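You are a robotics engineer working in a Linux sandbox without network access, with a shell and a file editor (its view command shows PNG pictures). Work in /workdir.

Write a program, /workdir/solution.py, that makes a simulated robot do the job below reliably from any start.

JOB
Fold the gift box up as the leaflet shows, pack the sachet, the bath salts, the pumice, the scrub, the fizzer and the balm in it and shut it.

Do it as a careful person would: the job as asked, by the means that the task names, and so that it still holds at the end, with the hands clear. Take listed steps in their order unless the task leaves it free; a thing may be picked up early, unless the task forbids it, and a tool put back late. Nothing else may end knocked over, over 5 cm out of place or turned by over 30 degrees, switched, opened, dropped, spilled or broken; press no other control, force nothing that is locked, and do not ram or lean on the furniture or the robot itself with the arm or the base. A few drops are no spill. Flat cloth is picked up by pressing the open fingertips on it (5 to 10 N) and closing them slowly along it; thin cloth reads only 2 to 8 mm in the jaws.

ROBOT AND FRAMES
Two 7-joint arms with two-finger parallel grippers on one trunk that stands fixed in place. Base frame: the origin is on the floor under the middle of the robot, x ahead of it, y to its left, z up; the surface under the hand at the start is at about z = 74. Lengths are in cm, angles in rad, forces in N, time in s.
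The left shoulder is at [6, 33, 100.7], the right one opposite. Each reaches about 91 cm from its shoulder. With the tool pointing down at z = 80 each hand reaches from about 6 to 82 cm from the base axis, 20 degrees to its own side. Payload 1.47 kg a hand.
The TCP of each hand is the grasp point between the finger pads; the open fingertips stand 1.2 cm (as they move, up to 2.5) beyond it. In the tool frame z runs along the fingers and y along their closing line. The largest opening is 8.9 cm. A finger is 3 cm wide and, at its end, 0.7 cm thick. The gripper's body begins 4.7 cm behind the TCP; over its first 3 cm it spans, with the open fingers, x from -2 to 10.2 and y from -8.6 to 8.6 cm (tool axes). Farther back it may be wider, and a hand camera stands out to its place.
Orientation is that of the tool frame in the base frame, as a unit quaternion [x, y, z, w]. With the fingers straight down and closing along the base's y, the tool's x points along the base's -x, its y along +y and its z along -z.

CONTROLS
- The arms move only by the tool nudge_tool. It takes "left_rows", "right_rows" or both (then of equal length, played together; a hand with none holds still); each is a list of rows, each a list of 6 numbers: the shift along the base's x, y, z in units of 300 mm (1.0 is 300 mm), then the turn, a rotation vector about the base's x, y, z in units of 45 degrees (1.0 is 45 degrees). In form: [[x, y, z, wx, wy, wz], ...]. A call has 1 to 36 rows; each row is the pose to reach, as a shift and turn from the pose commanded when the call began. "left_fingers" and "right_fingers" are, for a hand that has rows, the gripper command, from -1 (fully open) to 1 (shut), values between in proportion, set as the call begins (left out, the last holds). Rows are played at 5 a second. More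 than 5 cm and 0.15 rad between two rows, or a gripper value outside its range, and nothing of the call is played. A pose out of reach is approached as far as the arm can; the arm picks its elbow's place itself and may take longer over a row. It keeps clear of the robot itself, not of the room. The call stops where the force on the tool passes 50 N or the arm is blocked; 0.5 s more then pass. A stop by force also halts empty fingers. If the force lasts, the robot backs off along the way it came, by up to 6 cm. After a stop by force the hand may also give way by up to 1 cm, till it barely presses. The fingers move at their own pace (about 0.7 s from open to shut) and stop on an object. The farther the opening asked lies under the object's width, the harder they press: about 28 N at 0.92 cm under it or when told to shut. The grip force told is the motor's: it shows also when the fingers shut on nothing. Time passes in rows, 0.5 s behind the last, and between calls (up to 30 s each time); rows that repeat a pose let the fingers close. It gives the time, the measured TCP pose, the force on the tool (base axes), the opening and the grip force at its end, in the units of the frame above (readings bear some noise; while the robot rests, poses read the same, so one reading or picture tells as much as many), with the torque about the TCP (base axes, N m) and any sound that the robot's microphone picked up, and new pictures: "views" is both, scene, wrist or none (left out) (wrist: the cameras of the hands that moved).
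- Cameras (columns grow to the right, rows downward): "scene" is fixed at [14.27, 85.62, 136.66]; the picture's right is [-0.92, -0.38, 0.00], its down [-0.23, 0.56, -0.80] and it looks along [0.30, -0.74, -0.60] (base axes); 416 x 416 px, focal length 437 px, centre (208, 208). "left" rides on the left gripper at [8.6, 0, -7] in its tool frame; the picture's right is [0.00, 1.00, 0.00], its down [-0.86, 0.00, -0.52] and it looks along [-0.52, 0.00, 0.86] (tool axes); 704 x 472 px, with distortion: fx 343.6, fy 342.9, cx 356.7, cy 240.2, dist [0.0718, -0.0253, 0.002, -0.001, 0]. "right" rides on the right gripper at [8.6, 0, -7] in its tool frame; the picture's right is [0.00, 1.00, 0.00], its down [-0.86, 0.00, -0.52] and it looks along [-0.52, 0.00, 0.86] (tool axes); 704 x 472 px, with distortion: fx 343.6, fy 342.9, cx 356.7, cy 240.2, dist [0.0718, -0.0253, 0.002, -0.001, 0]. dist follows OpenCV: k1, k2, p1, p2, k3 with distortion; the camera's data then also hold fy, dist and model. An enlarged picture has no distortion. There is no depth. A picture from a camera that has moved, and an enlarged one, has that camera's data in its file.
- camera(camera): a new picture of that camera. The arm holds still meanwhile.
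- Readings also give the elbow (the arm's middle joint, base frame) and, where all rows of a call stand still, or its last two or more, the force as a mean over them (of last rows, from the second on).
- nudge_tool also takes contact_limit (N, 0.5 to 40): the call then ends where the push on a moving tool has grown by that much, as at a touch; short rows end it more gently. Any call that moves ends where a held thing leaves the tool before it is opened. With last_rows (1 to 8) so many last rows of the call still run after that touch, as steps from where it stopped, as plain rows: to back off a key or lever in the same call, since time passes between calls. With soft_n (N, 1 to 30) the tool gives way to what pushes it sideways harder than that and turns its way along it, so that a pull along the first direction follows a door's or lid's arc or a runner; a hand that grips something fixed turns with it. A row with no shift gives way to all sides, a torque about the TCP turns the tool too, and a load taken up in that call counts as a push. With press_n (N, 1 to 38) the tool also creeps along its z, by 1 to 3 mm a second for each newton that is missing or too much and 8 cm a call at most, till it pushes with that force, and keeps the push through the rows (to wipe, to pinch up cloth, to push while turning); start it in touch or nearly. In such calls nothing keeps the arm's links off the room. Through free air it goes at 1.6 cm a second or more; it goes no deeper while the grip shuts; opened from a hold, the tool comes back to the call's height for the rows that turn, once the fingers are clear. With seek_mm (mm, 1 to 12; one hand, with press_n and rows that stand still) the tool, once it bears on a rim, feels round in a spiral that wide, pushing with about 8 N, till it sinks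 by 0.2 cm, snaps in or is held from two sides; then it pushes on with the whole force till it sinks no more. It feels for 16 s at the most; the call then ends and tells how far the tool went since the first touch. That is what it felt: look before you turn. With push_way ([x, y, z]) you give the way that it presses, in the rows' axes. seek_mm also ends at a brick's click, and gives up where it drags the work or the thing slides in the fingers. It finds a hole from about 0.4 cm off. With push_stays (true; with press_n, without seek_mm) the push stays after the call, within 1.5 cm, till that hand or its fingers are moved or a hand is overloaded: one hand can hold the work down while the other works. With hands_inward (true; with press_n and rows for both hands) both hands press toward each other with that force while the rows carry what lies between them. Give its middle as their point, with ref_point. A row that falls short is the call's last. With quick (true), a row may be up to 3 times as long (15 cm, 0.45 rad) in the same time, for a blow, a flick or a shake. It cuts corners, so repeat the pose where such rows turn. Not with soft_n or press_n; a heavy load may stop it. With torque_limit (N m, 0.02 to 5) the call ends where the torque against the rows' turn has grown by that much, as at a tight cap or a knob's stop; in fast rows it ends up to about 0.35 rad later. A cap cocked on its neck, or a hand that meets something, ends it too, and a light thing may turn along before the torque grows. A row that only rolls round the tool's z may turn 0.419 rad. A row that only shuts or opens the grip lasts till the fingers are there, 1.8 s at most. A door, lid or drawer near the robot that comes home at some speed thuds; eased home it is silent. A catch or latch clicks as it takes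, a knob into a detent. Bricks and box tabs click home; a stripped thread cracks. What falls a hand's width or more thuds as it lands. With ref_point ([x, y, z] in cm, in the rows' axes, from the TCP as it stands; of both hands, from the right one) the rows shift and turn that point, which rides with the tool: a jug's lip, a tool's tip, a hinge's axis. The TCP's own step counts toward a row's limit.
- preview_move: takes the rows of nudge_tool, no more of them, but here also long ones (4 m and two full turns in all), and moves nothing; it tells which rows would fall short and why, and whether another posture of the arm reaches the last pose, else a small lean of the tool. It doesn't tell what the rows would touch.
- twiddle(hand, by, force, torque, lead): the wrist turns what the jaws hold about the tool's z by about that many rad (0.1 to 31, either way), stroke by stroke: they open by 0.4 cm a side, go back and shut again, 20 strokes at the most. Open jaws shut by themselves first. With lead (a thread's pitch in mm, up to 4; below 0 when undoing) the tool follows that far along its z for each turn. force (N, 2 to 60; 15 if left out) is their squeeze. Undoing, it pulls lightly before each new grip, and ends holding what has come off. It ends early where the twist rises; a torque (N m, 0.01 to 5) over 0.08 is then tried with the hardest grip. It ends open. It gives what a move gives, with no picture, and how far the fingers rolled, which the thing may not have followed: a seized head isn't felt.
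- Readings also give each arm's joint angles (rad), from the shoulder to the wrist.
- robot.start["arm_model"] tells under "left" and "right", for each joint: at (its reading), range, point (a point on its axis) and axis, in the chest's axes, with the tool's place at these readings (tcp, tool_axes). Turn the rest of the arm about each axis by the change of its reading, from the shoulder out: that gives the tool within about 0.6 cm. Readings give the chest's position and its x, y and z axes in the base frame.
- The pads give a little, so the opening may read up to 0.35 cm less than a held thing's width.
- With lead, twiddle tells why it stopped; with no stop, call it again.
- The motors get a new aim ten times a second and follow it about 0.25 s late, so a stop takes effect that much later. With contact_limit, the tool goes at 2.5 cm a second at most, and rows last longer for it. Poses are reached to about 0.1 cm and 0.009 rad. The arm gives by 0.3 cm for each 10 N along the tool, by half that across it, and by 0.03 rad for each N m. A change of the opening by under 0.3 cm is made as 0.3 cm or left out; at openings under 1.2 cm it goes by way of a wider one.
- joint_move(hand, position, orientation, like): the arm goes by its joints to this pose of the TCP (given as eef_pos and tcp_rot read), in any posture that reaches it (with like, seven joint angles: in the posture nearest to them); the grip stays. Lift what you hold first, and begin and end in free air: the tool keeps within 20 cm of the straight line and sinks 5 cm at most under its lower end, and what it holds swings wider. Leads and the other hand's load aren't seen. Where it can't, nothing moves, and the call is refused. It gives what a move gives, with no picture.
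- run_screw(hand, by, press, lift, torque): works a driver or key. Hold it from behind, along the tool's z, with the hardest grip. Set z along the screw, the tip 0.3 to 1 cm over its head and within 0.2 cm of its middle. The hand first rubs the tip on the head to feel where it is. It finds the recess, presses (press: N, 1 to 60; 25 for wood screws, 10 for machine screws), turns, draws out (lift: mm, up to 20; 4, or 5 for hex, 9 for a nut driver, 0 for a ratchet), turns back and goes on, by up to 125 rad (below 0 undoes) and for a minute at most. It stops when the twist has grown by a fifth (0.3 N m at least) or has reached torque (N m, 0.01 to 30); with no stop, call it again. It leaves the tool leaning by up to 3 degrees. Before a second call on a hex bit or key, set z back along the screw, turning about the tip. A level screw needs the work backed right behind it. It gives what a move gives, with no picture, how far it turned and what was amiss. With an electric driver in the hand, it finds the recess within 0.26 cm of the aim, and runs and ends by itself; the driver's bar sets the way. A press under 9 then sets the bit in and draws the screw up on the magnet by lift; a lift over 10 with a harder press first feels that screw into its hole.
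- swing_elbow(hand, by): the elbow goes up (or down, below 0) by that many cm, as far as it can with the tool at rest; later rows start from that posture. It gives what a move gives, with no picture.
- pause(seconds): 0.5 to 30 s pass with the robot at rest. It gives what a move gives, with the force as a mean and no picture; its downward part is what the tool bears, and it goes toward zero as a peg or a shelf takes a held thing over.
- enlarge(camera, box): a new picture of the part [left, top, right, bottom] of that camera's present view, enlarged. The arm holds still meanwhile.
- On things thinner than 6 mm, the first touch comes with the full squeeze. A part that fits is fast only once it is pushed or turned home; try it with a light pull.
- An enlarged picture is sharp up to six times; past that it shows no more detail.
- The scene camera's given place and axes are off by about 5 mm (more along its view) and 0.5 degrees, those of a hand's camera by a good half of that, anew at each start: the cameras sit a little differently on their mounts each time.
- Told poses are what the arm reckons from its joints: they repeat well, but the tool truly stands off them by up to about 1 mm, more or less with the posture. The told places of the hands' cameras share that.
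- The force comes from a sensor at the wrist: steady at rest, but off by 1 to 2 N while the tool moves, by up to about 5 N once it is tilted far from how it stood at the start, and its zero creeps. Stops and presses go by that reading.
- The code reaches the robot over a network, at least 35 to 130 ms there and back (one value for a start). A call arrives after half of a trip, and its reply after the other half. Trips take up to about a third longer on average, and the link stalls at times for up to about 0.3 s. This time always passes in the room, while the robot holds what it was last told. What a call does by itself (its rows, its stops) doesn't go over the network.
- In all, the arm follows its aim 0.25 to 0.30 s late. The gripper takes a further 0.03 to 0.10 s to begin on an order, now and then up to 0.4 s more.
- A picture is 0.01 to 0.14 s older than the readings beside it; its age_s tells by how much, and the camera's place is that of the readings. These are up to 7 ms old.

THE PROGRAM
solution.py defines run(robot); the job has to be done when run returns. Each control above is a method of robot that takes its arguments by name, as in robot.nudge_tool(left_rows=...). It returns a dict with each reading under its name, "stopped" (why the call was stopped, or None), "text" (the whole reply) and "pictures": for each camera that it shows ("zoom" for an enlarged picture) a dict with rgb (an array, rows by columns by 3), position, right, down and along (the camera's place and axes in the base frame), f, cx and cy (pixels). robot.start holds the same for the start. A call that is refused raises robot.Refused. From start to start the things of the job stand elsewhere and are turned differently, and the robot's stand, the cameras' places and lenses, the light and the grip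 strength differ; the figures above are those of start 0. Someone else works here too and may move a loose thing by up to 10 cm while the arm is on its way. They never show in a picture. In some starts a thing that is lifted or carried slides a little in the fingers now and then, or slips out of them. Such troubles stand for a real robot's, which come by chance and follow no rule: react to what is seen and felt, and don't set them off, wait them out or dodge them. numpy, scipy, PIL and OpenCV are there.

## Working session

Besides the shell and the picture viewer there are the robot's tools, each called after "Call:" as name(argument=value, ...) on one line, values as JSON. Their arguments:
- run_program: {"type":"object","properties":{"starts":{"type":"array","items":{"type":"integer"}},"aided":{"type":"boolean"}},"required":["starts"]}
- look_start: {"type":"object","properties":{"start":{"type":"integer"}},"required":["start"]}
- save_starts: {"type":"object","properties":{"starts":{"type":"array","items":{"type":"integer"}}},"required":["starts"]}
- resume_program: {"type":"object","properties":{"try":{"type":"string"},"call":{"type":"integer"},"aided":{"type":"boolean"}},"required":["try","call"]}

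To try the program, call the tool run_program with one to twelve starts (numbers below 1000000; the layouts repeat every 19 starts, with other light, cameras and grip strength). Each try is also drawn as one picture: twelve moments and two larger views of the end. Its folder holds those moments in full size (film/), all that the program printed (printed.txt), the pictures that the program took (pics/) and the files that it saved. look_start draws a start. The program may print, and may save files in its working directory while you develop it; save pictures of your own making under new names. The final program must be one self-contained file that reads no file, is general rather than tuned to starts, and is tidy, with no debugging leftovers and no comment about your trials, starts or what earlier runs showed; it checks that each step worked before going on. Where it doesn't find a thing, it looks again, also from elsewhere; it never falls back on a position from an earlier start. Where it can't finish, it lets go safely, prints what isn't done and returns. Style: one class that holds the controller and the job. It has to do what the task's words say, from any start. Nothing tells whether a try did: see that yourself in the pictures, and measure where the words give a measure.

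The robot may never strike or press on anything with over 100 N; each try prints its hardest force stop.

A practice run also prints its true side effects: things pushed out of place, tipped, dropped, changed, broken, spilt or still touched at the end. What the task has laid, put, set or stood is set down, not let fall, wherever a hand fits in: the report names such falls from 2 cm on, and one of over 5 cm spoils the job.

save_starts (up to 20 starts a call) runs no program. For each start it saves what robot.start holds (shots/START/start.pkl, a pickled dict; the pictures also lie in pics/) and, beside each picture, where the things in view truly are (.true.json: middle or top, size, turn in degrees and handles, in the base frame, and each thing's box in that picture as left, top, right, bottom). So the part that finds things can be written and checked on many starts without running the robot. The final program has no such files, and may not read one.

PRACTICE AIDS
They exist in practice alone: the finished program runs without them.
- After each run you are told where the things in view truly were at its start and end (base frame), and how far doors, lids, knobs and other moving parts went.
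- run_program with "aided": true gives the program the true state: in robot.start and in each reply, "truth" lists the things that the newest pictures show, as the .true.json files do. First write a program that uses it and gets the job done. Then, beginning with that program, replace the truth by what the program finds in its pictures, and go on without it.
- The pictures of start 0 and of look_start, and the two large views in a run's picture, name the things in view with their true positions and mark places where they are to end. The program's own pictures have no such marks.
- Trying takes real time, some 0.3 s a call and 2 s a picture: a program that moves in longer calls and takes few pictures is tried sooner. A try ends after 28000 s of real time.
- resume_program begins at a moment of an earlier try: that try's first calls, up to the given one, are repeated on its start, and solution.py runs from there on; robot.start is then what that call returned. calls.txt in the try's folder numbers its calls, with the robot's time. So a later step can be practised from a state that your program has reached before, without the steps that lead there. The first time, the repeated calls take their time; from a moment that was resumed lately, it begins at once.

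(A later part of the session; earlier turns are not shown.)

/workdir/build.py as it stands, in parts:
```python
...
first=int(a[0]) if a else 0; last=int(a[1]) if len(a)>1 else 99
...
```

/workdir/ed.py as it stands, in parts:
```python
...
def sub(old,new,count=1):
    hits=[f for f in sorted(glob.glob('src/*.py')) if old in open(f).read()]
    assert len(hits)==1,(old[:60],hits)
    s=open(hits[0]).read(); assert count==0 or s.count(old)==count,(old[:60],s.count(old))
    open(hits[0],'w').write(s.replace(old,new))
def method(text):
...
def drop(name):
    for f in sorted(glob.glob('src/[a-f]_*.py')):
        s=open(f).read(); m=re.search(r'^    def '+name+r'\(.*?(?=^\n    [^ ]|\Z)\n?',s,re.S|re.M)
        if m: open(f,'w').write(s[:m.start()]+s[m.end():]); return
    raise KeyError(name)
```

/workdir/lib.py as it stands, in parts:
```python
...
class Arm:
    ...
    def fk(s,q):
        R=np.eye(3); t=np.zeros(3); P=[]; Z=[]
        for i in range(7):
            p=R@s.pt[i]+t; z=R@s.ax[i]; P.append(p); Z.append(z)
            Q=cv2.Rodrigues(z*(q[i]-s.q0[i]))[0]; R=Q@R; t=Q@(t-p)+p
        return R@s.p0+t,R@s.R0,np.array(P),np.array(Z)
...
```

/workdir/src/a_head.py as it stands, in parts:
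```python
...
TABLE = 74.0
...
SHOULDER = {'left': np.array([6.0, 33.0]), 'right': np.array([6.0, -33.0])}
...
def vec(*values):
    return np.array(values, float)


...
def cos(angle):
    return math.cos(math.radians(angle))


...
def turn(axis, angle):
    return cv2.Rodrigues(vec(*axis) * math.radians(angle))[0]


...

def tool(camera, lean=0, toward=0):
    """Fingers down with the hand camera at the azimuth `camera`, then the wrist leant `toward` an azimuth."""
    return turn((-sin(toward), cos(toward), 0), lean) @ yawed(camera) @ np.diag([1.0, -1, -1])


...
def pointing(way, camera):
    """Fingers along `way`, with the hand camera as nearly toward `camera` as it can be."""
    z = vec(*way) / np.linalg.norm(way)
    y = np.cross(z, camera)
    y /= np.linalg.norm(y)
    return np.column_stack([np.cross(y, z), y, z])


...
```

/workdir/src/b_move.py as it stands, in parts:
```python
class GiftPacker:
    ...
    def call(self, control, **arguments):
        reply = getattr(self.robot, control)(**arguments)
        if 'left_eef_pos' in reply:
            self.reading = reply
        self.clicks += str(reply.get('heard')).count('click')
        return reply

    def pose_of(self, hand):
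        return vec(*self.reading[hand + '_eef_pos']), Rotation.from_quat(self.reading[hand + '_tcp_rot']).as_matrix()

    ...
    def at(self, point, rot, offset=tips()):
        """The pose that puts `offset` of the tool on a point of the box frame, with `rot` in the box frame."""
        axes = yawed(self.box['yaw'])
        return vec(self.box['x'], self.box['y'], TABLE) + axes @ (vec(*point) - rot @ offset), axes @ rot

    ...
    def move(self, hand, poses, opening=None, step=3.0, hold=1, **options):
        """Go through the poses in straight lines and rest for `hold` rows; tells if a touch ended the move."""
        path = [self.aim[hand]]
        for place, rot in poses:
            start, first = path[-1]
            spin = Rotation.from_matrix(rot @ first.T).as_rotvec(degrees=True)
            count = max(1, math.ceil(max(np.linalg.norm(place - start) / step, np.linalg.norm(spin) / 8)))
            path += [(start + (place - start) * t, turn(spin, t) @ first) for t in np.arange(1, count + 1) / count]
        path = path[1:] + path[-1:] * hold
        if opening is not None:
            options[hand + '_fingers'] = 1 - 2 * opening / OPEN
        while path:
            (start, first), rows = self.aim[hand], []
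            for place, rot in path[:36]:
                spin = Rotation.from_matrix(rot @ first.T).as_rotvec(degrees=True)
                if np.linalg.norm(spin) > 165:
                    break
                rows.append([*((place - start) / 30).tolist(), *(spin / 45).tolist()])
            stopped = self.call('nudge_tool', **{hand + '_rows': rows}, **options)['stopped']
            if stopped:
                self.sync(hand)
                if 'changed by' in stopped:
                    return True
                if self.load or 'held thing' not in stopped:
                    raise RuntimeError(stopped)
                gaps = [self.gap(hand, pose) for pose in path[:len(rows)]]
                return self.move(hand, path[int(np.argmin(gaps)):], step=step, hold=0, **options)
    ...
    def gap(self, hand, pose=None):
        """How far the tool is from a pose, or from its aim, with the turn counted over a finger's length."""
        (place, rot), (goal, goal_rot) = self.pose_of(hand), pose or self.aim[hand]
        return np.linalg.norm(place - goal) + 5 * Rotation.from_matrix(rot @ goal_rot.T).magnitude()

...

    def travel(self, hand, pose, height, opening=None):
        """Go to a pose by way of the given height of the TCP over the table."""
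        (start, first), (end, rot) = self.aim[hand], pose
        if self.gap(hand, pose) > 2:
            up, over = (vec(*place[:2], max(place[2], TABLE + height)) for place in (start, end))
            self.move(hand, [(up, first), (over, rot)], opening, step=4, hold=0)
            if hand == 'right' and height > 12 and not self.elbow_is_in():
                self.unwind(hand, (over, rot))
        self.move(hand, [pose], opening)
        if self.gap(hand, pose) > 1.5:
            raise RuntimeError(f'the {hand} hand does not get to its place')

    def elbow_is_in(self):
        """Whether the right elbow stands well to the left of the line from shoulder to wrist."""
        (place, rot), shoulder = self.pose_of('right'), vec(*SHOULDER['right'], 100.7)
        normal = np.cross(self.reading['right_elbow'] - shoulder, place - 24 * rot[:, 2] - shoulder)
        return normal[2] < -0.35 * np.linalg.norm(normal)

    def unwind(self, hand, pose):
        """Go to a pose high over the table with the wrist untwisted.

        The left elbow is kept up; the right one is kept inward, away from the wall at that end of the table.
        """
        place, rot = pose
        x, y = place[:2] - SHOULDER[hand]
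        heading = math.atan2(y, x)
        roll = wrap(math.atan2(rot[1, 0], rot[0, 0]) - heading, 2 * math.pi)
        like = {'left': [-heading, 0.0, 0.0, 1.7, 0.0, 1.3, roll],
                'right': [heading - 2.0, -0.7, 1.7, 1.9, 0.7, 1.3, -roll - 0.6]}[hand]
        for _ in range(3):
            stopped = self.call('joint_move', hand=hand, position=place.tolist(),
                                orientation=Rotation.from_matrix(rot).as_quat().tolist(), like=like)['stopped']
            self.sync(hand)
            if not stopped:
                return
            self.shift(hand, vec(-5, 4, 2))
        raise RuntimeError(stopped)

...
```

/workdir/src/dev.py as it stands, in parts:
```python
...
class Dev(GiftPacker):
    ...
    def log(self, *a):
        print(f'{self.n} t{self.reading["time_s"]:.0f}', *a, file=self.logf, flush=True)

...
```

```bash
cd /workdir && cat src/c_see.py; cat build.py t2.py t7.py ll.sh tr.sh lg.sh sh.py
```

```text
    # The card as the cameras see it

    def frames(self, state):
        """For each panel, the rotation and shift that take it from the flat blank to the base frame."""
        frames = {}
        for name, (parent, point, (u, v), _) in PANELS.items():
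            if parent is None:
                frames[name] = yawed(state['yaw']), vec(state['x'], state['y'], TABLE)
            else:
                (rot, shift), fold = frames[parent], turn((v, -u, 0), state[name])
                pivot = vec(*point, CARD / 2)
                frames[name] = rot @ fold, shift + rot @ (pivot - fold @ pivot)
        return frames

    @staticmethod
    def eye(picture, state):
        """Place and axes of a picture's camera, corrected for how it sits on its mount."""
        axes = np.column_stack([picture['right'], picture['down'], picture['along']])
        error = vec(*(state.get((picture['camera'], i), 0) for i in range(6)))
        return picture['position'] + axes @ error[:3], axes @ turn(error[3:], 1)

    def project(self, picture, state, points):
        """Base-frame points as directions (x / z, y / z) from the camera."""
        place, axes = self.eye(picture, state)
        seen = (points - place) @ axes
        return seen[..., :2] / np.maximum(seen[..., 2:], 1e-3)

    @staticmethod
    def sample(picture, image, rays):
        """The image's values in a two-dimensional array of directions; nan outside the picture."""
        x, y = np.moveaxis(np.clip(rays, -1.4, 1.4), -1, 0)
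        k1, k2, p1, p2, k3 = picture.get('dist', np.zeros(5))
        r = x * x + y * y
        gain = 1 + r * (k1 + r * (k2 + r * k3))
        u = picture['cx'] + picture['f'] * (x * gain + 2 * p1 * x * y + p2 * (r + 2 * x * x))
        v = picture['cy'] + picture.get('fy', picture['f']) * (y * gain + p1 * (r + 2 * y * y) + 2 * p2 * x * y)
        return cv2.remap(image, np.float32(u - 0.5), np.float32(v - 0.5), cv2.INTER_LINEAR,
                         borderValue=(math.nan,) * 3)

    def prepared(self, picture, camera):
        """The picture with measures of greenness added, and the hand's own fingers blanked out."""
        rgb = cv2.GaussianBlur(np.float32(picture['rgb']), (0, 0), 0.8)
        picture = {key: np.asarray(value) for key, value in picture.items() if value is not None}
        picture['camera'] = camera
        if camera in SHOULDER:
            (place, rot), opening = self.pose_of(camera), self.reading[camera + '_opening']
            half, end = opening / 2, tips(opening)[2] + 0.2
            for side in (-1, 1):
                corners = vec(*((x, side * y, z) for x in (-1.8, 1.8) for y, z in (
                    (half - 0.3, end), (half + 1.1, end), (half + 2.2, -1.5), (half - 0.6, -4.5), (half + 4.5, -4.5))))
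                pixels = self.project(picture, {}, place + corners @ rot.T) * picture['f'] + (picture['cx'], picture['cy'])
                cv2.fillConvexPoly(rgb, cv2.convexHull(np.int32(pixels)), (math.nan,) * 3)
        red, green, blue = cv2.split(rgb)
        return {**picture, 'rgb': rgb, 'contrast': green - red,
                'green': np.minimum(green - red, 2 * (green - blue) + 4) / (green + red + 12)}

    def first_hit(self, picture, state, frames, rays):
        """Depth of the card along each direction, and whether a green face is met there, not a cut edge."""
        place, axes = self.eye(picture, state)
        ways = np.column_stack([rays, np.ones(len(rays))]) @ axes.T
        depth, face = np.full(len(rays), np.inf), np.zeros(len(rays), bool)
        for name, (rot, shift) in frames.items():
            normals, limits = self.bounds[name]
            rate = ways @ (rot @ normals.T)
            room = limits - normals @ (rot.T @ (place - shift))
            crossing = room / np.where(abs(rate) < 1e-9, 1e-9, rate)
            entry = np.where(rate < 0, crossing, -np.inf)
            first = entry.max(1)
            hit = (first < np.where(rate < 0, np.inf, crossing).min(1)) & (first > 0) & (first < depth)
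            depth[hit], face[hit] = first[hit], ~self.cut[name][entry.argmax(1)[hit]]
        return depth, face

    def rims(self, frames, picked=slice(None), ahead=0.0):
        """Base-frame points on the panels' outlines."""
        index = self.rim_panel[picked]
        rots, shifts = (np.array(part)[index] for part in zip(*frames.values()))
        return np.einsum('nij,nj->ni', rots, self.rim[picked] + ahead * self.rim_way[picked]) + shifts

    def match(self, picture, state, radius):
        """Find the borders of green that the model predicts, each within `radius` pixels along its normal.

        Gives the outline points in view, their normals, where the borders were seen, and which were found.
        """
        frames, pixel = self.frames(state), 1 / picture['f']
        place, axes = self.eye(picture, state)
        points = self.rims(frames)
        rays = self.project(picture, state, points)
        normals = (self.project(picture, state, self.rims(frames, ahead=0.1)) - rays)[:, ::-1] * (1, -1)
        normals /= np.linalg.norm(normals, axis=1, keepdims=True) + 1e-12
        picked = np.flatnonzero(np.isfinite(self.sample(picture, picture['green'], rays[None])[0]))
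        points, rays, normals = points[picked], rays[picked], normals[picked]
        depth = (points - place) @ axes[:, 2]
        (_, ahead), (_, behind), (front, just_ahead), (rear, just_behind) = (
            self.first_hit(picture, state, frames, rays + normals * pixel * step) for step in (2, -2, 0.2, -0.2))
        shown = (ahead != behind) & (ahead == just_ahead) & (behind == just_behind)
        shown &= abs(np.minimum(front, rear) - depth) < 0.4
        picked, rays, normals = picked[shown], rays[shown], (normals * np.where(ahead, 1, -1)[:, None])[shown]
        if not len(picked):
            return picked, normals, rays, np.zeros(0, bool)
        steps = np.arange(-radius - 2, radius + 2.1, 0.5)
        grid = rays[:, None] + normals[:, None] * steps[:, None] * pixel
        green, contrast = (self.sample(picture, picture[key], grid) for key in ('green', 'contrast'))
        inner, outer = green[:, 8:], green[:, :-8]
        slope = np.nan_to_num(contrast[:, 5:-3] - contrast[:, 3:-5]).clip(0)
        slope *= (inner > 0.1) & (outer < 0.45 * inner)
        best = (slope * np.exp(-(steps[4:-4] / radius) ** 2)).argmax(1)
        weight = slope ** 3 * (abs(np.arange(slope.shape[1]) - best[:, None]) <= 3)
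        offset = weight @ steps[4:-4] / (weight.sum(1) + 1e-9)
        return picked, normals, rays + normals * offset[:, None] * pixel, slope.max(1) > 2.5

    def fit(self, pictures, state, spreads, radii=(12, 8, 5, 3, 3)):
        """Refine the state's entries named in `spreads` (how far each may be off) against the pictures."""
        state, keys = dict(state), list(spreads)
        spread, guess = vec(*spreads.values()), vec(*(state.setdefault(key, 0.0) for key in keys))
        for radius in radii:
            found = [[part[hit] for part in parts]
                     for *parts, hit in (self.match(picture, state, radius) for picture in pictures)]

            def misses(values):
                trial = {**state, **dict(zip(keys, values))}
                frames = self.frames(trial)
                return np.concatenate([
                    ((self.project(picture, trial, self.rims(frames, picked)) - seen) * normals).sum(1)
                    * picture['f'] for picture, (picked, normals, seen) in zip(pictures, found)])

            values = vec(*(state[key] for key in keys))
            miss = misses(values)
            slopes = np.column_stack([(misses(values + step) - miss) / 0.01 for step in 0.01 * np.eye(len(keys))])
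            change = np.zeros(len(keys))
            for scale in (radius, radius / 2, radius / 3, radius / 4):
                weighted = slopes.T * 0.1 / (1 + ((miss + slopes @ change) / scale) ** 2) ** 2
                change = np.linalg.solve(weighted @ slopes + np.diag(spread ** -2.0),
                                         (guess - values) / spread ** 2 - weighted @ miss)
            state.update(zip(keys, values + change))
        return state

    def support(self, pictures, state, panels=PANELS):
        """How many of these panels' predicted borders the pictures show, and how many they should."""
        chosen = np.isin(self.rim_panel, [list(PANELS).index(name) for name in panels])
        found = np.concatenate([hit[chosen[picked]]
                                for picked, _, _, hit in (self.match(p, state, 2) for p in pictures)])
        return found.sum(), len(found)

    def search(self, pictures, state, span, step, yaws):
        """The place, within `span` of the state's, where the most of the card falls on green."""
        frames = self.frames({**state, 'x': 0, 'y': 0, 'yaw': 0})
        points = self.rims(frames, np.flatnonzero(self.rim[:, 2] > 0)[::4])
        offsets = np.arange(-span, span + 0.01, step)
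        places = vec(*((state['x'] + dx, state['y'] + dy, 0) for dx in offsets for dy in offsets))
        scores = np.zeros((len(yaws), len(places)))
        for picture in pictures:
            votes = cv2.blur(np.nan_to_num(np.sign(picture['green'] - 0.1)), (5, 5))
            for row, yaw in zip(scores, yaws):
                rays = self.project(picture, state, places[:, None] + points @ yawed(yaw).T)
                row += np.nan_to_num(self.sample(picture, votes, rays)).mean(1)
        i, j = np.unravel_index(scores.argmax(), scores.shape)
        return {**state, 'x': places[j, 0], 'y': places[j, 1], 'yaw': yaws[i]}

    def build_model(self):
        """Each panel as a convex solid, and points along the outlines of both its faces."""
        self.bounds, self.cut, rim, ways, owners = {}, {}, [], [], []
        for index, (name, (_, _, _, outline)) in enumerate(PANELS.items()):
            corners = vec(*outline)
            creases = [(vec(*point), vec(*way)) for other, (parent, point, way, _) in PANELS.items()
                       if parent and name in (other, parent)]
            normals, limits, cut = [(0, 0, 1), (0, 0, -1)], [CARD, 0], [False, False]
            for a, b in zip(corners, np.roll(corners, -1, 0)):
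                length = np.linalg.norm(b - a)
                way = (b - a) / length
                normal = vec(way[1], -way[0])
                normal *= np.sign(normal @ (a - corners.mean(0)))
                crease = any(max(abs((a - point) @ out), abs((b - point) @ out)) < 0.1 for point, out in creases)
                normals.append((*normal, 0))
                limits.append(normal @ a + 0.1 * crease)
                cut.append(not crease)
                for along in np.arange(0.4, length - 0.3, 0.7):
                    rim += [(*(a + way * along + normal * 0.1 * crease), z) for z in (0, CARD)]
                    ways += [(*way, 0)] * 2
                    owners += [index] * 2
            self.bounds[name], self.cut[name] = (vec(*normals), vec(*limits)), np.array(cut)
        self.rim, self.rim_way, self.rim_panel = vec(*rim), vec(*ways), np.array(owners)

import sys,base64,zlib,glob,os
# build.py [first last [run state]]
a=sys.argv[1:]
parts=[open(f).read() for f in sorted(glob.glob('src/[a-f]_*.py'))]
first=int(a[0]) if a else 0; last=int(a[1]) if len(a)>1 else 99
res=''
if len(a)>2:
    d=glob.glob(f'runs/{int(a[2]):03d}_*')[0] if '_' not in a[2] else 'runs/'+a[2]
    res=base64.b64encode(zlib.compress(open(f'{d}/state{int(a[3]):04d}.pkl','rb').read())).decode()
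open('solution.py','w').write(''.join(parts)+open('src/dev.py').read()+(open(os.environ['X']).read() if 'X' in os.environ else 'exp=None\n')+f'FIRST,LAST={first},{last}\nRESUME={res!r}\n')
compile(open('solution.py').read(),'s','exec')
from vt import *
ns={}; exec(open('lib.py').read(),ns); Arm=ns['Arm']; a=Arm(ns['START0'],'right')
edge=[18,42,28,38,33,27,38,22,42,33,28,17.5,21,35,18.7,33,38,22.5,23]
wy=[-47,-38,-42,-37,-47,-48,-38,-52,-37,-42,-42,-48,-43,-38,-52,-42,-37,-52,-42]
def nearest(p,R,like):
    q=np.array(like,float)
    for it in range(120):
        pp,RR,P,Z=a.fk(q); e=np.r_[(p-pp)/30,cv2.Rodrigues(R@RR.T)[0].ravel()]
        J=np.r_[np.cross(Z,pp-P).T/30,Z.T]; Ji=J.T@np.linalg.inv(J@J.T+1e-4*np.eye(6)); g=(like-q)*0.3*(it<100)
        d=Ji@e+g-Ji@(J@g); q=np.clip(q+d*min(1,0.3/(abs(d).max()+1e-9)),a.lim[:,0]+.05,a.lim[:,1]-.05)
    return q
def clear(q,s):
    p,R,P,Z=a.fk(q); side=Z[5]
    pts=[(P[3],6),(P[5],6),(P[6],6),(p+R@(9,0,-7),4),(p+R@(0,6,-5),3),(p+R@(0,-6,-5),3)]+[(P[3]+t*(P[5]-P[3])-side*6*np.sin(t*2.6),4) for t in (.2,.4,.6,.8,1)]
    return min(np.hypot(max(0,edge[s]-4-x[0]),max(0,x[1]-wy[s]))-r for x,r in pts)
if __name__=='__main__':
  for s in range(19):
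    if s==12: continue
    d=pickle.load(open(f'shots/{s}/start.pkl','rb')); q0=vec(*d['right_joint angles']); out=[]
    p0,R0,_,_=a.fk(q0)
    for goal,cam in (((38,-5,104),-70),((38,-5,104),0),((34,0,106),0)):
        h=math.atan2(goal[1]+33,goal[0]-6); roll=math.radians(cam)-h
        q1=nearest(vec(*goal),tool(cam),vec(h-2.0,-0.7,1.7,1.9,0.7,1.3,-roll-0.6))
        path=np.linspace(q0,q1,30); T=np.array([a.fk(q)[0] for q in path])
        u=(T[-1]-T[0])/np.linalg.norm(T[-1]-T[0]); dev=np.linalg.norm(np.cross(T-T[0],u),axis=1).max()
        out.append(f'c{min(clear(q,s) for q in path):.1f} dev{dev:.0f} z{T[:,2].min():.0f}')
    print(s,q0,f'{clear(q0,s):.1f}',out)
  print(q1)
from t2 import *
def follow(q,p1,R1,n=25):
    p0,R0,_,_=a.fk(q); w=cv2.Rodrigues(R1@R0.T)[0].ravel(); q=q.copy(); out=[]
    for t in np.linspace(0,1,n+1)[1:]:
        p,R=p0+(p1-p0)*t,cv2.Rodrigues(w*t)[0]@R0
        for it in range(8):
            pp,RR,P,Z=a.fk(q); e=np.r_[(p-pp)/30,cv2.Rodrigues(R@RR.T)[0].ravel()]
            J=np.r_[np.cross(Z,pp-P).T/30,Z.T]; q=q+J.T@np.linalg.solve(J@J.T+1e-4*np.eye(6),e)
        out.append(q.copy())
    return out
if __name__=='__main__':
  q=vec(-0.9,-0.7,1.2,2.,0.6,1.5,0.2)
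  for bx,by in ((41.7,21.7),(53.7,26),(67.6,23.2)):
    R=downward(10); p=vec(bx-2,by-7,104)-R@LENS
    Q=follow(q,p,R)
    for x in Q[4::5]: print(x.round(1),a.fk(x)[2][3].round(),a.fk(x)[2][5].round())
    print()
  print(a.lim, a.fk(q)[2].round(1))
#!/bin/bash
# ll.sh dir a b : log lines without joint angles
awk -v a=${2:-0} -v b=${3:-9999} '$1>=a && $1<=b' $(ls -d runs/$1* | head -1)/log.txt | sed -E 's/\[ +/[/g; s/ +/ /g; s/ \]/]/g; s/ \[[^]]*\]( -?[0-9]+\.0)?$/\1/' | cut -c1-150
./ll.sh $1 $2 $3 | awk '/other/{ $1="";$2="";$3=""; print p, "|", $0; next} {p=$1" "$6" "$7" "$8" "$9" "$10" "$11" "$12}' | sed -E 's/ +/ /g; s/\.0 / /g'
#!/bin/bash
# lg.sh run [all] : show a run's log without (or with) the move lines
for d in $(ls -d runs/$(printf %03d $1)_*); do echo "## $d"; if [ -z "$2" ]; then grep -v '    \.' $d/log.txt; else awk -v a=$2 -v b=${3:-9999} '$1>=a && $1<=b' $d/log.txt; fi | sed -E 's/\[ +/[/g; s/ +/ /g' | cut -c1-190; done
import sys,cv2,glob,numpy as np
# sh.py run_start cols scale names...
d=glob.glob('runs/'+sys.argv[1].zfill(3)+'*')[0] if '_' not in sys.argv[1] else 'runs/'+sys.argv[1]
cols,S=int(sys.argv[2]),float(sys.argv[3]); ims=[]
for n in sys.argv[4:]:
    for f in sorted(glob.glob(f'{d}/pics/{n}*.png')+glob.glob(f'{d}/film/{n}*.png')):
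        im=cv2.imread(f); cv2.putText(im,f.split('/')[-1][:-4],(5,20),0,0.6,(0,0,255),2); ims.append(im)
H=max(i.shape[0] for i in ims); W=max(i.shape[1] for i in ims)
ims=[np.pad(i,((0,H-i.shape[0]),(0,W-i.shape[1]),(0,0))) for i in ims]
while len(ims)%cols: ims.append(ims[0]*0)
cv2.imwrite('v/a.png',cv2.resize(np.vstack([np.hstack(ims[i:i+cols]) for i in range(0,len(ims),cols)]),None,fx=S,fy=S,interpolation=cv2.INTER_AREA))
```

```bash
cd /workdir && cat > t8.py <<'EOF'
from t2 import *
np.set_printoptions(precision=2,suppress=True)
print(a.lim)
for q in ([0,0,0,0,0,0,0],[-0.9,-0.7,1.2,2.,0.6,1.5,0.2],[-1.5,-0.3,2.0,2.4,1.7,1.0,-0.7]):
    p,R,P,Z=a.fk(vec(*q)); print(p); print(np.c_[P,Z])
EOF
python3 t8.py; grep -n "==" runs/061_start13/log.txt | tail -22; grep -n "==" runs/061_start18/log.txt | tail -8; grep -n "==" runs/061_start1/log.txt | tail -4; ls runs/061_start13/state*; cat ed.py
```

```text
[[-3.05  3.05]
 [-2.02  2.06]
 [-3.05  3.05]
 [-0.05  3.16]
 [-3.05  3.05]
 [-1.66  3.11]
 [-3.05  3.05]]
[ -4.09 -33.01 188.94]
[[  6.   -33.   100.7    0.     0.     1.  ]
 [  6.   -33.   100.7   -0.     1.     0.  ]
 [  6.   -33.   130.     0.    -0.     1.  ]
 [ 11.25 -33.   130.    -0.     1.    -0.  ]
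 [  3.5  -33.   164.25   0.    -0.     1.  ]
 [  3.5  -33.   164.25  -0.     1.     0.  ]
 [ -4.1  -33.01 173.96   0.    -0.     1.  ]]
[ 39.71  -7.85 101.94]
[[  6.   -33.   100.7    0.     0.     1.  ]
 [  6.   -33.   100.7    0.78   0.62   0.  ]
 [ -5.73 -18.22 123.11  -0.4    0.5    0.76]
 [ -1.   -16.32 124.34  -0.16   0.78  -0.6 ]
 [ 32.91  -7.5  126.85   0.99   0.12  -0.11]
 [ 32.91  -7.5  126.85  -0.13   0.99  -0.05]
 [ 40.16  -7.06 116.89  -0.03  -0.05  -1.  ]]
[41.28  2.3  86.58]
[[  6.   -33.   100.7    0.     0.     1.  ]
 [  6.   -33.   100.7    1.     0.07   0.  ]
 [  5.39 -24.37 128.69  -0.02   0.29   0.96]
 [ 10.   -21.95 128.05  -0.48   0.84  -0.27]
 [ 35.78 -14.55 105.37   0.61   0.09  -0.79]
 [ 35.78 -14.55 105.37   0.69   0.43   0.58]
 [ 41.28  -9.8   95.42   0.     0.81  -0.59]]
118:114 t223 == the far back ear
134:129 t258 == the near back ear
144:138 t282 == the near front ear
165:157 t322 == the far front ear
188:179 t368 == the front wall
240:229 t453 == lifting the flap
261:248 t487 == the back wall
281:264 t522 == moving the box within reach
286:268 t528 == the far wing
300:280 t558 == the far wing
318:295 t587 == moving the box within reach
322:298 t591 == the near wing
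335:310 t620 == the near wing
355:326 t650 == moving the box within reach
359:329 t653 == the flap
388:353 t697 == packing the sachet
409:370 t724 == packing the bath salts
429:386 t756 == packing the pumice
449:402 t784 == packing the scrub
469:418 t813 == packing the fizzer
489:434 t841 == packing the balm
509:450 t869 == shutting the lid
261:239 t466 == the far wing
274:251 t496 == the far wing
292:266 t525 == moving the box within reach
296:269 t528 == the near wing
310:281 t557 == the near wing
329:297 t587 == moving the box within reach
333:300 t591 == the flap
358:318 t625 == packing the sachet
184:179 t325 == the near back ear
194:188 t349 == the near front ear
215:207 t389 == the far front ear
238:229 t432 == the front wall
runs/061_start13/state0029.pkl
runs/061_start13/state0052.pkl
runs/061_start13/state0083.pkl
runs/061_start13/state0114.pkl
runs/061_start13/state0129.pkl
runs/061_start13/state0138.pkl
runs/061_start13/state0157.pkl
runs/061_start13/state0179.pkl
runs/061_start13/state0229.pkl
runs/061_start13/state0248.pkl
runs/061_start13/state0264.pkl
runs/061_start13/state0268.pkl
runs/061_start13/state0280.pkl
runs/061_start13/state0295.pkl
runs/061_start13/state0298.pkl
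runs/061_start13/state0310.pkl
runs/061_start13/state0326.pkl
runs/061_start13/state0329.pkl
runs/061_start13/state0353.pkl
runs/061_start13/state0370.pkl
runs/061_start13/state0386.pkl
runs/061_start13/state0402.pkl
runs/061_start13/state0418.pkl
runs/061_start13/state0434.pkl
runs/061_start13/state0450.pkl
import re,glob
def sub(old,new,count=1):
    hits=[f for f in sorted(glob.glob('src/*.py')) if old in open(f).read()]
    assert len(hits)==1,(old[:60],hits)
    s=open(hits[0]).read(); assert count==0 or s.count(old)==count,(old[:60],s.count(old))
    open(hits[0],'w').write(s.replace(old,new))
def method(text):
    "replace methods of the same name (not in dev.py)"
    for block in re.split(r'\n(?=    def |    @static)',text.strip('\n')):
        name=re.search(r'def (\w+)\(',block).group(1)
        for f in sorted(glob.glob('src/[a-f]_*.py')):
            s=open(f).read(); m=re.search(r'^    def '+name+r'\(.*?(?=^\n    [^ ]|\Z)',s,re.S|re.M)
            if m:
                open(f,'w').write(s[:m.start()]+block.rstrip('\n')+'\n'+s[m.end():]); last=name; break
        else:
            for f in sorted(glob.glob('src/[a-f]_*.py')):
                s=open(f).read(); m=re.search(r'^    def '+last+r'\(.*?(?=^\n    [^ ]|\Z)',s,re.S|re.M)
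                if m: open(f,'w').write(s[:m.end()].rstrip('\n')+'\n\n'+block.rstrip('\n')+'\n'+s[m.end():]); last=name; break
def drop(name):
    for f in sorted(glob.glob('src/[a-f]_*.py')):
        s=open(f).read(); m=re.search(r'^    def '+name+r'\(.*?(?=^\n    [^ ]|\Z)\n?',s,re.S|re.M)
        if m: open(f,'w').write(s[:m.start()]+s[m.end():]); return
    raise KeyError(name)
```

```bash
cd /workdir && cat > e.py <<'EOF'
from ed import *
method('''
    def travel(self, hand, pose, height, opening=None):
        """Go to a pose by way of the given height of the TCP over the table."""
        (start, first), (end, rot) = self.aim[hand], pose
        if self.gap(hand, pose) > 2:
            up, over = (vec(*place[:2], max(place[2], TABLE + height)) for place in (start, end))
            self.move(hand, [(up, first)], step=4, hold=0)
            self.glide(hand, (over, rot), opening)
        self.move(hand, [pose], opening)
        if self.gap(hand, pose) > 1.5:
            raise RuntimeError(f'the {hand} hand does not get to its place')

    def glide(self, hand, pose, opening=None, step=4):
        """Move through free air; turns of the tool swing the elbow too, so the right one is put back on the way."""
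        count = math.ceil(np.linalg.norm(spin_between(self.aim[hand], pose)) / 40) if hand == 'right' else 1
        for stage in between(self.aim[hand], pose, max(count, 1)):
            self.move(hand, [stage], opening, step=step, hold=0)
            if hand == 'right':
                self.tuck_elbow()

    def tuck_elbow(self):
        """Keep the right elbow swung inward, away from the wall at that end of the table."""
        (place, rot), shoulder = self.pose_of('right'), vec(*SHOULDER['right'], 100.7)
        axis = pointing(place - 24 * rot[:, 2] - shoulder, (0, 0, 1))
        up, outward, _ = (self.reading['right_elbow'] - shoulder) @ axis
        swivel = math.degrees(math.atan2(-outward, up))
        self.swivel = swivel
        if not 40 < swivel < 75:
            self.call('swing_elbow', hand='right', by=(math.hypot(up, outward) * cos(58) - up) * axis[2, 0])
''')
drop('elbow_is_in')
sub('''            start, first = path[-1]
            spin = Rotation.from_matrix(rot @ first.T).as_rotvec(degrees=True)
            count = max(1, math.ceil(max(np.linalg.norm(place - start) / step, np.linalg.norm(spin) / 8)))
            path += [(start + (place - start) * t, turn(spin, t) @ first) for t in np.arange(1, count + 1) / count]
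''','''            count = max(np.linalg.norm(pose[0] - path[-1][0]) / step, np.linalg.norm(spin_between(path[-1], pose)) / 8)
            path += between(path[-1], pose, max(1, math.ceil(count)))
''')
sub('''        for place, rot in poses:
            count''','''        for pose in poses:
            count''')
sub('''def tool(camera,''','''def spin_between(first, last):
    return Rotation.from_matrix(last[1] @ first[1].T).as_rotvec(degrees=True)


def between(first, last, count):
    """Evenly spaced poses (place, orientation) from one pose on to another."""
    return [(first[0] + (last[0] - first[0]) * t, turn(spin_between(first, last), t) @ first[1])
            for t in np.arange(1, count + 1) / count]


def tool(camera,''')
sub('''            (start, first), rows = self.aim[hand], []
            for place, rot in path[:36]:
                spin = Rotation.from_matrix(rot @ first.T).as_rotvec(degrees=True)
                if np.linalg.norm(spin) > 165:
                    break
                rows.append([*((place - start) / 30).tolist(), *(spin / 45).tolist()])
''','''            rows = []
            for pose in path[:36]:
                spin = spin_between(self.aim[hand], pose)
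                if np.linalg.norm(spin) > 165:
                    break
                rows.append([*((pose[0] - self.aim[hand][0]) / 30).tolist(), *(spin / 45).tolist()])
''')
sub('''        for _ in range(3):
            self.move('right', [self.at((0, -14, 4.3), rot, offset)], step=2)
''','''        for _ in range(3):
            self.glide('right', self.at((0, -14, 4.3), rot, offset), step=2)
''')
sub('''    def unwind(self, hand, pose):
        self.log(''','''    def tuck_elbow(self):
        n = self.n; super().tuck_elbow()
        if self.n > n: self.log('SWING', round(self.swivel), self.reading['right_elbow'])

    def unwind(self, hand, pose):
        self.log(''')
EOF
python3 e.py && python3 -c "
from vt import *
import re
exec(open('src/a_head.py').read())
print(pointing((1,0,0),(0,0,1)))
"; python3 build.py 7 99 061_start13 450
```

```text
[[-0.  0.  1.]
 [ 0. -1.  0.]
 [ 1.  0.  0.]]
```

Call:
resume_program(try="061_start13", call=450, aided=true)

```text
start 13: the program ran to its end; ended at 925 s after 30 calls; force stops 1, the hardest at 52 N; side effects: none; picture: runs/062_start13/film.png
truly, at the start (base frame, cm): gift box middle [53.7, 25.8, 74.1], turned -23.0 degrees; sachet middle [57.9, -7.2, 75.6], turned -8.0 degrees; gift box inside top [53.7, 26.0, 74.3], turned -23.0 degrees; bath salts middle [62.7, -26.2, 75.7], turned -17.0 degrees; pumice middle [55.9, -15.8, 75.5], turned -12.0 degrees; scrub middle [54.2, -24.4, 75.6], turned -20.0 degrees; fizzer middle [66.5, -9.0, 75.6], turned -12.0 degrees; balm middle [64.6, -17.6, 75.4], turned -2.0 degrees; gift box inner wall middle [47.5, 11.0, 74.1], turned to -0.0 degrees (shut 90.0, open 0.0); gift box wall top middle [48.5, 13.5, 74.1], turned to -0.0 degrees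 (shut 90.0, open 0.0); pink toiletry tray middle [60.2, -16.7, 74.6], turned -12.0 degrees; gift box front wall middle [49.6, 16.0, 74.1], turned to -0.0 degrees (shut 90.0, open 0.0); gift box left front ear middle [38.4, 20.5, 74.1], turned to -0.0 degrees (shut 90.0, open 0.0); gift box right front ear middle [60.6, 11.2, 74.1], turned to -0.0 degrees (shut 90.0, open 0.0); gift box left side middle [42.5, 30.5, 74.1], turned to 0.0 degrees (shut 90.0, open 0.0); gift box right side middle [64.8, 21.1, 74.1], turned to 0.0 degrees (shut 90.0, open 0.0)
truly, at the end (base frame, cm): gift box middle [43.2, 16.6, 74.1], turned -1.0 degrees; gift box inside top [43.2, 16.8, 74.3], turned -1.0 degrees; gift box wall top middle [43.1, 8.8, 79.0], turned to 82.6 degrees (shut 90.0, open 0.0); gift box right front ear middle [49.9, 8.7, 76.6], turned to 89.6 degrees (shut 90.0, open 0.0); gift box front wall middle [43.1, 8.5, 76.6], turned to 89.4 degrees (shut 90.0, open 0.0); gift box lid flap middle [43.1, 9.6, 76.9], turned to 88.5 degrees (shut 90.0, open 0.0); gift box inner wall middle [43.1, 9.2, 76.7], turned to 96.5 degrees (shut 90.0, open 0.0); gift box lid middle [43.2, 17.2, 78.9], turned to 91.4 degrees (shut 90.0, open 0.0); gift box right lid wing middle [52.2, 16.8, 77.1], turned to 96.3 degrees (shut 90.0, open 0.0); gift box right side middle [52.9, 16.5, 76.6], turned to 89.2 degrees (shut 90.0, open 0.0); pink toiletry tray middle [60.2, -16.7, 74.6], turned -12.0 degrees; gift box left lid wing middle [34.0, 17.0, 77.1], turned to 89.2 degrees (shut 90.0, open 0.0); gift box left side middle [33.6, 16.7, 76.6], turned to 90.4 degrees (shut 90.0, open 0.0); gift box right back ear middle [50.3, 24.4, 76.6], turned to 89.5 degrees (shut 90.0, open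 0.0); gift box back wall middle [43.3, 24.9, 76.6], turned to 88.8 degrees (shut 90.0, open 0.0); gift box leaflet middle [86.9, 19.2, 87.3], turned -97.0 degrees
truly, parts that move: gift box inner wall turns from 90 (shut) to 0 (open) degrees: -0 at the start, -0 to 109.8 on the way, 96.5 at the end; gift box wall top turns from 90 (shut) to 0 (open) degrees: -0 at the start, -0 to 98.5 on the way, 82.6 at the end; gift box front wall turns from 90 (shut) to 0 (open) degrees: -0 at the start, -0 to 90.6 on the way, 89.4 at the end; gift box left front ear turns from 90 (shut) to 0 (open) degrees: -0 at the start, -57.7 to 142.2 on the way, 89.6 at the end; gift box right front ear turns from 90 (shut) to 0 (open) degrees: -0 at the start, -27.9 to 140.1 on the way, 89.6 at the end; gift box left side turns from 90 (shut) to 0 (open) degrees: 0 at the start, 0 to 154.3 on the way, 90.4 at the end; gift box right side turns from 90 (shut) to 0 (open) degrees: 0 at the start, 0 to 146.6 on the way, 89.2 at the end; gift box left back ear turns from 90 (shut) to 0 (open) degrees: 0 at the start, -57.6 to 151.1 on the way, 89.5 at the end
done 480 924.7
```

```bash
cd /workdir && sed -E 's/\[ +/[/g; s/ +/ /g' runs/062_start13/log.txt | cut -c1-170; python3 build.py 6 99 061_start18 318
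```

```text
450 t869 == shutting the lid
451 t870 . move r [-5.59 -3.02 12.76] [-0.3 1.2 0.5] 4.44 g0 [-1.2 -0.8 1.9 1.7 0.8 1.2 0.5] -11.0
452 t872 . move r [-2.82 -7.74 12.4 ] [-0.4 1.4 0.6] 0.0 g21 [-1.2 -0.4 1.9 2.2 1.2 0.8 -0. ] -19.0
453 t873 . tuck_elbow r [-2.78 -7.73 12.43] [-0.8 1.5 0.3] 0.0 g21 [-1.1 -1. 1.5 2.2 1.6 1.3 -0.1] -9.0
453 t873 SWING 25 [-1.51, -9.2, 116.9]
454 t875 . move r [-0.01 -12.9 12.58] [-0.3 1.9 0.8] 0.0 g21 [-1.3 -0.8 1.6 2.4 1.9 1.5 -0.7] -11.0
455 t876 . move r [-0.02 -12.89 9. ] [-0.7 1.6 0.8] 0.0 g21 [-1.4 -0.8 1.8 2.4 2. 1.5 -0.7] -10.0
456 t876 look0 r 164/188 43.00 16.98 -0.2 e(0.0 -0.0 -0.2) fwr89 wt89/82 iw90/97 bw35/30 l14/21 fl53 nw92 nfe82/90 nbe89 nwg91 fw89 ffe81/90 fbe90 fwg96
457 t879 . move r [0.01 -8.77 3.49] [-0.8 1.5 0.6] 0.0 g21 [-1.5 -0.9 2. 2.3 2.1 1.4 -0.7] -8.0
458 t880 . move l [1.03 22.04 30.66] [-0.5 -1. -0.3] 3.0 g0 [-0.7 -0.6 0.4 2.3 0.3 1.2 -0.4]
459 t883 . move l [0.04 29.47 24.25] [-0.9 -1.2 -0.4] 0.0 g23 [-1. -0.1 0.4 2. 0.4 1.4 0.9]
460 t886 . move l [-0.09 29.44 5.64] [-0.7 -0.9 -0.5] 0.0 g22 [-1. 0.2 0.5 2.3 0.3 0.9 0.8]
461 t888 . move l [-0. 16.46 5.81] [-0.3 0.7 2.9] 0.0 g23 [-0.8 0. 0.6 2.5 0.5 0.8 0.9]
462 t893 . move l [-0.04 7.42 5.75] [-1.2 3.5 2.3] 0.0 g22 [-0.7 -0. 0.7 2.6 0.7 0.7 1.1]
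463 t894 . move l [-0.04 7.17 5.4 ] [-2.2 0.9 5. ] 0.0 g22 [-0.7 -0. 0.7 2.6 0.7 0.7 1.1]
464 t896 . move l [-0.02 7.16 5.34] [-5.8 -0.5 14.6] 0.0 g22 [-0.7 -0. 0.7 2.6 0.7 0.7 1.1]
465 t899 . move r [0.01 -6. 13.68] [-0.1 1.3 0.4] 3.4 g0 [-1.2 -1.1 1.6 1.8 1.4 1.4 0.1] -7.0
466 t905 . move r [0.06 -5.27 6.76] [0.2 -2. 1.3] 3.44 g1 [-1.2 -1.1 1.7 2. 1.7 1.3 -0.2] -7.0
467 t909 . move r [-0.02 -6.17 5.16] [0.3 1.1 2. ] 3.4 g0 [-1.3 -1.3 1.7 1.7 1.3 1.4 0.2] -5.0
468 t910 . move r [-0.04 -6.08 5.09] [-2.6 -0.8 10.3] 3.44 g2 [-1.3 -1.3 1.7 1.7 1.3 1.4 0.2] -4.0
469 t912 . shut_lid l [-0.1 7.26 8.62] [-1. -1.2 -0.3] 0.0 g23 [-0.7 -0.1 0.7 2.5 0.7 0.8 1.1]
470 t913 . move l [-0.05 7.28 13.32] [-1. -0.7 -0.4] 0.0 g22 [-0.7 -0.2 0.7 2.5 0.7 1. 1.1]
471 t915 . shut_lid r [0.04 -6.15 8.45] [-0.2 1.1 0.5] 3.4 g0 [-1.3 -1.2 1.6 1.7 1.2 1.5 0.2] -5.0
472 t916 . move r [0.02 -6.1 13.06] [-0.4 0.9 0.5] 3.4 g0 [-1.3 -1.2 1.6 1.6 1.2 1.5 0.2] -6.0
473 t917 . move l [-0.02 7.27 13.3 ] [-0.8 -0.8 -0.6] 0.0 g22 [-0.7 -0.2 0.7 2.5 0.7 1. 1.1]
474 t920 . move l [1.14 22.03 30.69] [-0.7 -0.6 0.1] 0.0 g23 [-0.5 -0.6 0.3 2.3 0.2 1.1 -0.4]
475 t921 . move l [1.14 22.02 30.69] [-0.5 -1. -0.2] 0.0 g22 [-0.5 -0.6 0.3 2.3 0.2 1.1 -0.4]
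476 t922 . move r [0.01 -6.1 13.04] [-0.5 1. 0.4] 3.4 g0 [-1.3 -1.2 1.6 1.6 1.2 1.5 0.2] -6.0
477 t924 . move r [6.45 -18.57 18.59] [-0.4 1.5 0.4] 3.4 g0 [-1.4 -1. 1.5 1.8 1.1 1.5 -0.1] -8.0
478 t925 . move r [6.46 -18.58 18.61] [-0.5 1.2 0.6] 3.4 g0 [-1.4 -1. 1.5 1.8 1.1 1.5 -0.1] -8.0
480 t925 look1 lr 342/362 43.16 16.74 -0.7 e(-0.0 0.1 0.3) fwr89 wt89/83 iw90/96 bw90 l90 fl85/88 nw92 nfe82/90 nbe89 nwg91 fw90 ffe81/90 fbe90 fwg96
```

View /workdir/runs/062_start13/film.png

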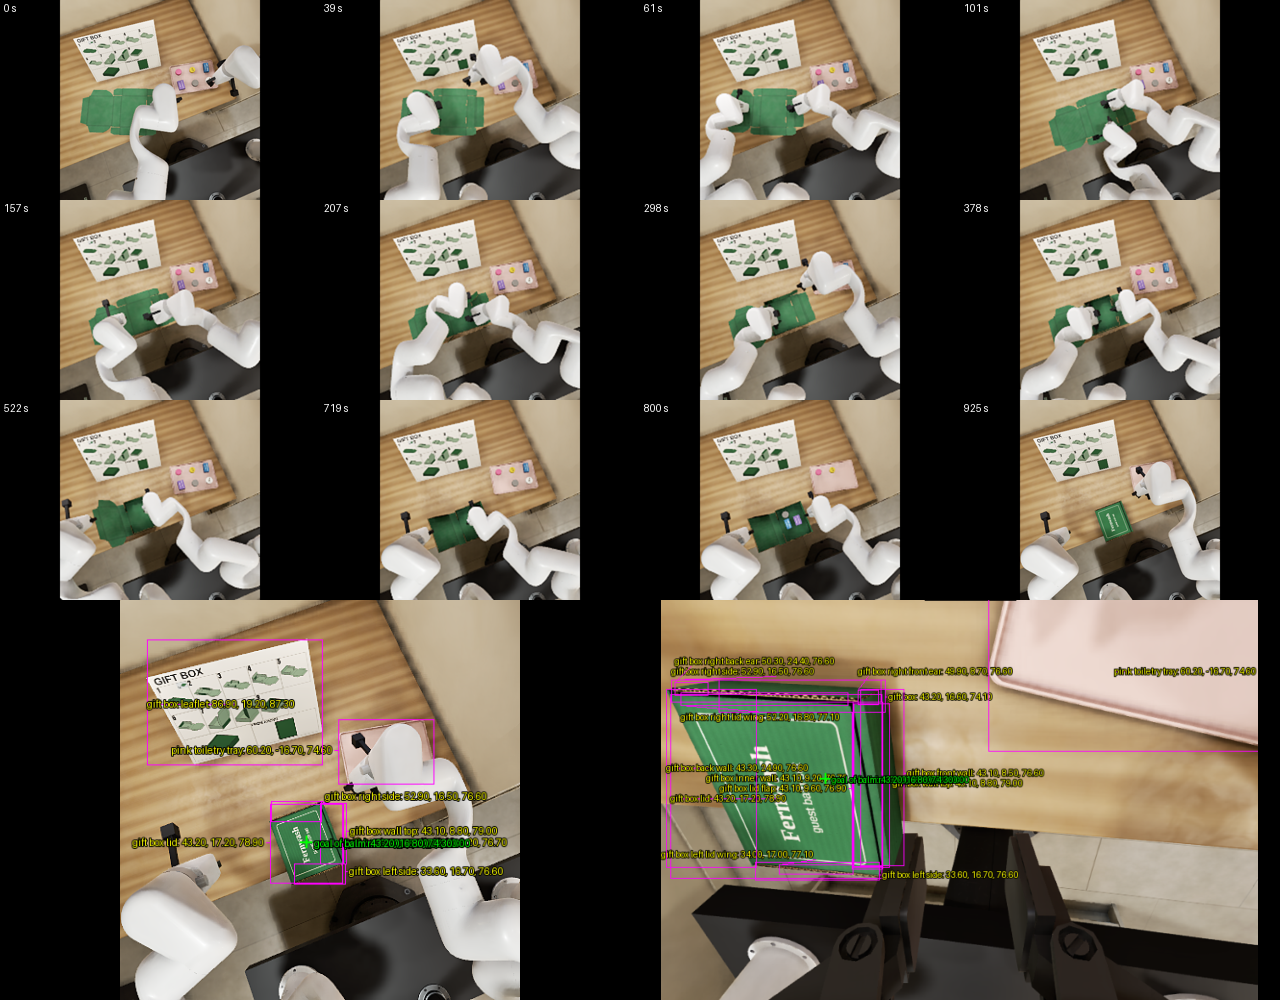

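Call:
resume_program(try="061_start18", call=318, aided=true)

```text
start 18: the program ran to its end; ended at 997 s after 235 calls; force stops 0; side effects: none; picture: runs/063_start18/film.png
truly, at the start (base frame, cm): gift box middle [42.1, 22.1, 74.1], turned 5.0 degrees; sachet middle [61.7, -12.1, 75.6], turned -85.0 degrees; gift box inside top [42.1, 22.3, 74.3], turned 5.0 degrees; bath salts middle [44.2, -20.8, 75.7], turned -94.0 degrees; pumice middle [52.9, -12.0, 75.5], turned -89.0 degrees; scrub middle [44.1, -12.2, 75.6], turned -97.0 degrees; fizzer middle [61.8, -20.8, 75.6], turned -89.0 degrees; balm middle [53.0, -20.8, 75.4], turned -79.0 degrees; gift box front wall middle [43.1, 11.6, 74.1], turned to -0.0 degrees (shut 90.0, open 0.0); gift box wall top middle [43.3, 8.9, 74.1], turned to -0.0 degrees (shut 90.0, open 0.0); gift box left side middle [30.1, 21.0, 74.1], turned to 0.0 degrees (shut 90.0, open 0.0); gift box right side middle [54.1, 23.2, 74.1], turned to 0.0 degrees (shut 90.0, open 0.0); gift box inner wall middle [43.6, 6.2, 74.1], turned to 0.0 degrees (shut 90.0, open 0.0); gift box back wall middle [41.1, 32.7, 74.1], turned to -0.0 degrees (shut 90.0, open 0.0); gift box left front ear middle [31.1, 10.3, 74.1], turned to -0.0 degrees (shut 90.0, open 0.0); gift box right front ear middle [55.1, 12.5, 74.1], turned to -0.0 degrees (shut 90.0, open 0.0)
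truly, at the end (base frame, cm): gift box middle [43.5, 18.5, 74.1], turned -2.0 degrees; gift box inside top [43.5, 18.6, 74.3], turned -2.0 degrees; gift box wall top middle [43.2, 10.6, 79.0], turned to 81.2 degrees (shut 90.0, open 0.0); gift box front wall middle [43.2, 10.3, 76.6], turned to 89.5 degrees (shut 90.0, open 0.0); gift box inner wall middle [43.2, 11.0, 76.7], turned to 97.9 degrees (shut 90.0, open 0.0); gift box lid flap middle [43.2, 11.4, 76.9], turned to 86.6 degrees (shut 90.0, open 0.0); gift box lid middle [43.5, 19.2, 78.9], turned to 93.0 degrees (shut 90.0, open 0.0); pink toiletry tray middle [52.9, -16.4, 74.6], turned -89.0 degrees; gift box right lid wing middle [52.3, 18.6, 77.1], turned to 100.4 degrees (shut 90.0, open 0.0); gift box right side middle [53.0, 18.2, 76.6], turned to 91.5 degrees (shut 90.0, open 0.0); gift box left lid wing middle [34.6, 19.1, 77.1], turned to 100.1 degrees (shut 90.0, open 0.0); gift box left side middle [33.8, 18.8, 76.6], turned to 90.0 degrees (shut 90.0, open 0.0); gift box back wall middle [43.7, 26.7, 76.6], turned to 87.4 degrees (shut 90.0, open 0.0); gift box leaflet middle [69.9, 26.0, 87.3], turned -90.0 degrees
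truly, parts that move: gift box front wall turns from 90 (shut) to 0 (open) degrees: -0 at the start, -0 to 90.6 on the way, 89.5 at the end; gift box wall top turns from 90 (shut) to 0 (open) degrees: -0 at the start, -0 to 97.8 on the way, 81.2 at the end; gift box left side turns from 90 (shut) to 0 (open) degrees: 0 at the start, 0 to 154.5 on the way, 90 at the end; gift box right side turns from 90 (shut) to 0 (open) degrees: 0 at the start, 0 to 146.7 on the way, 91.5 at the end; gift box inner wall turns from 90 (shut) to 0 (open) degrees: 0 at the start, 0 to 109.4 on the way, 97.9 at the end; gift box back wall turns from 90 (shut) to 0 (open) degrees: -0 at the start, -0 to 89.7 on the way, 87.4 at the end; gift box left front ear turns from 90 (shut) to 0 (open) degrees: -0 at the start, -58.4 to 145.7 on the way, 89.6 at the end; gift box right front ear turns from 90 (shut) to 0 (open) degrees: -0 at the start, -27.9 to 141.3 on the way, 89.6 at the end
packing the balm: stopped in row 14 (right hand): the held thing left the tool; the commanded pose is now the measured one
done 553 996.8
```

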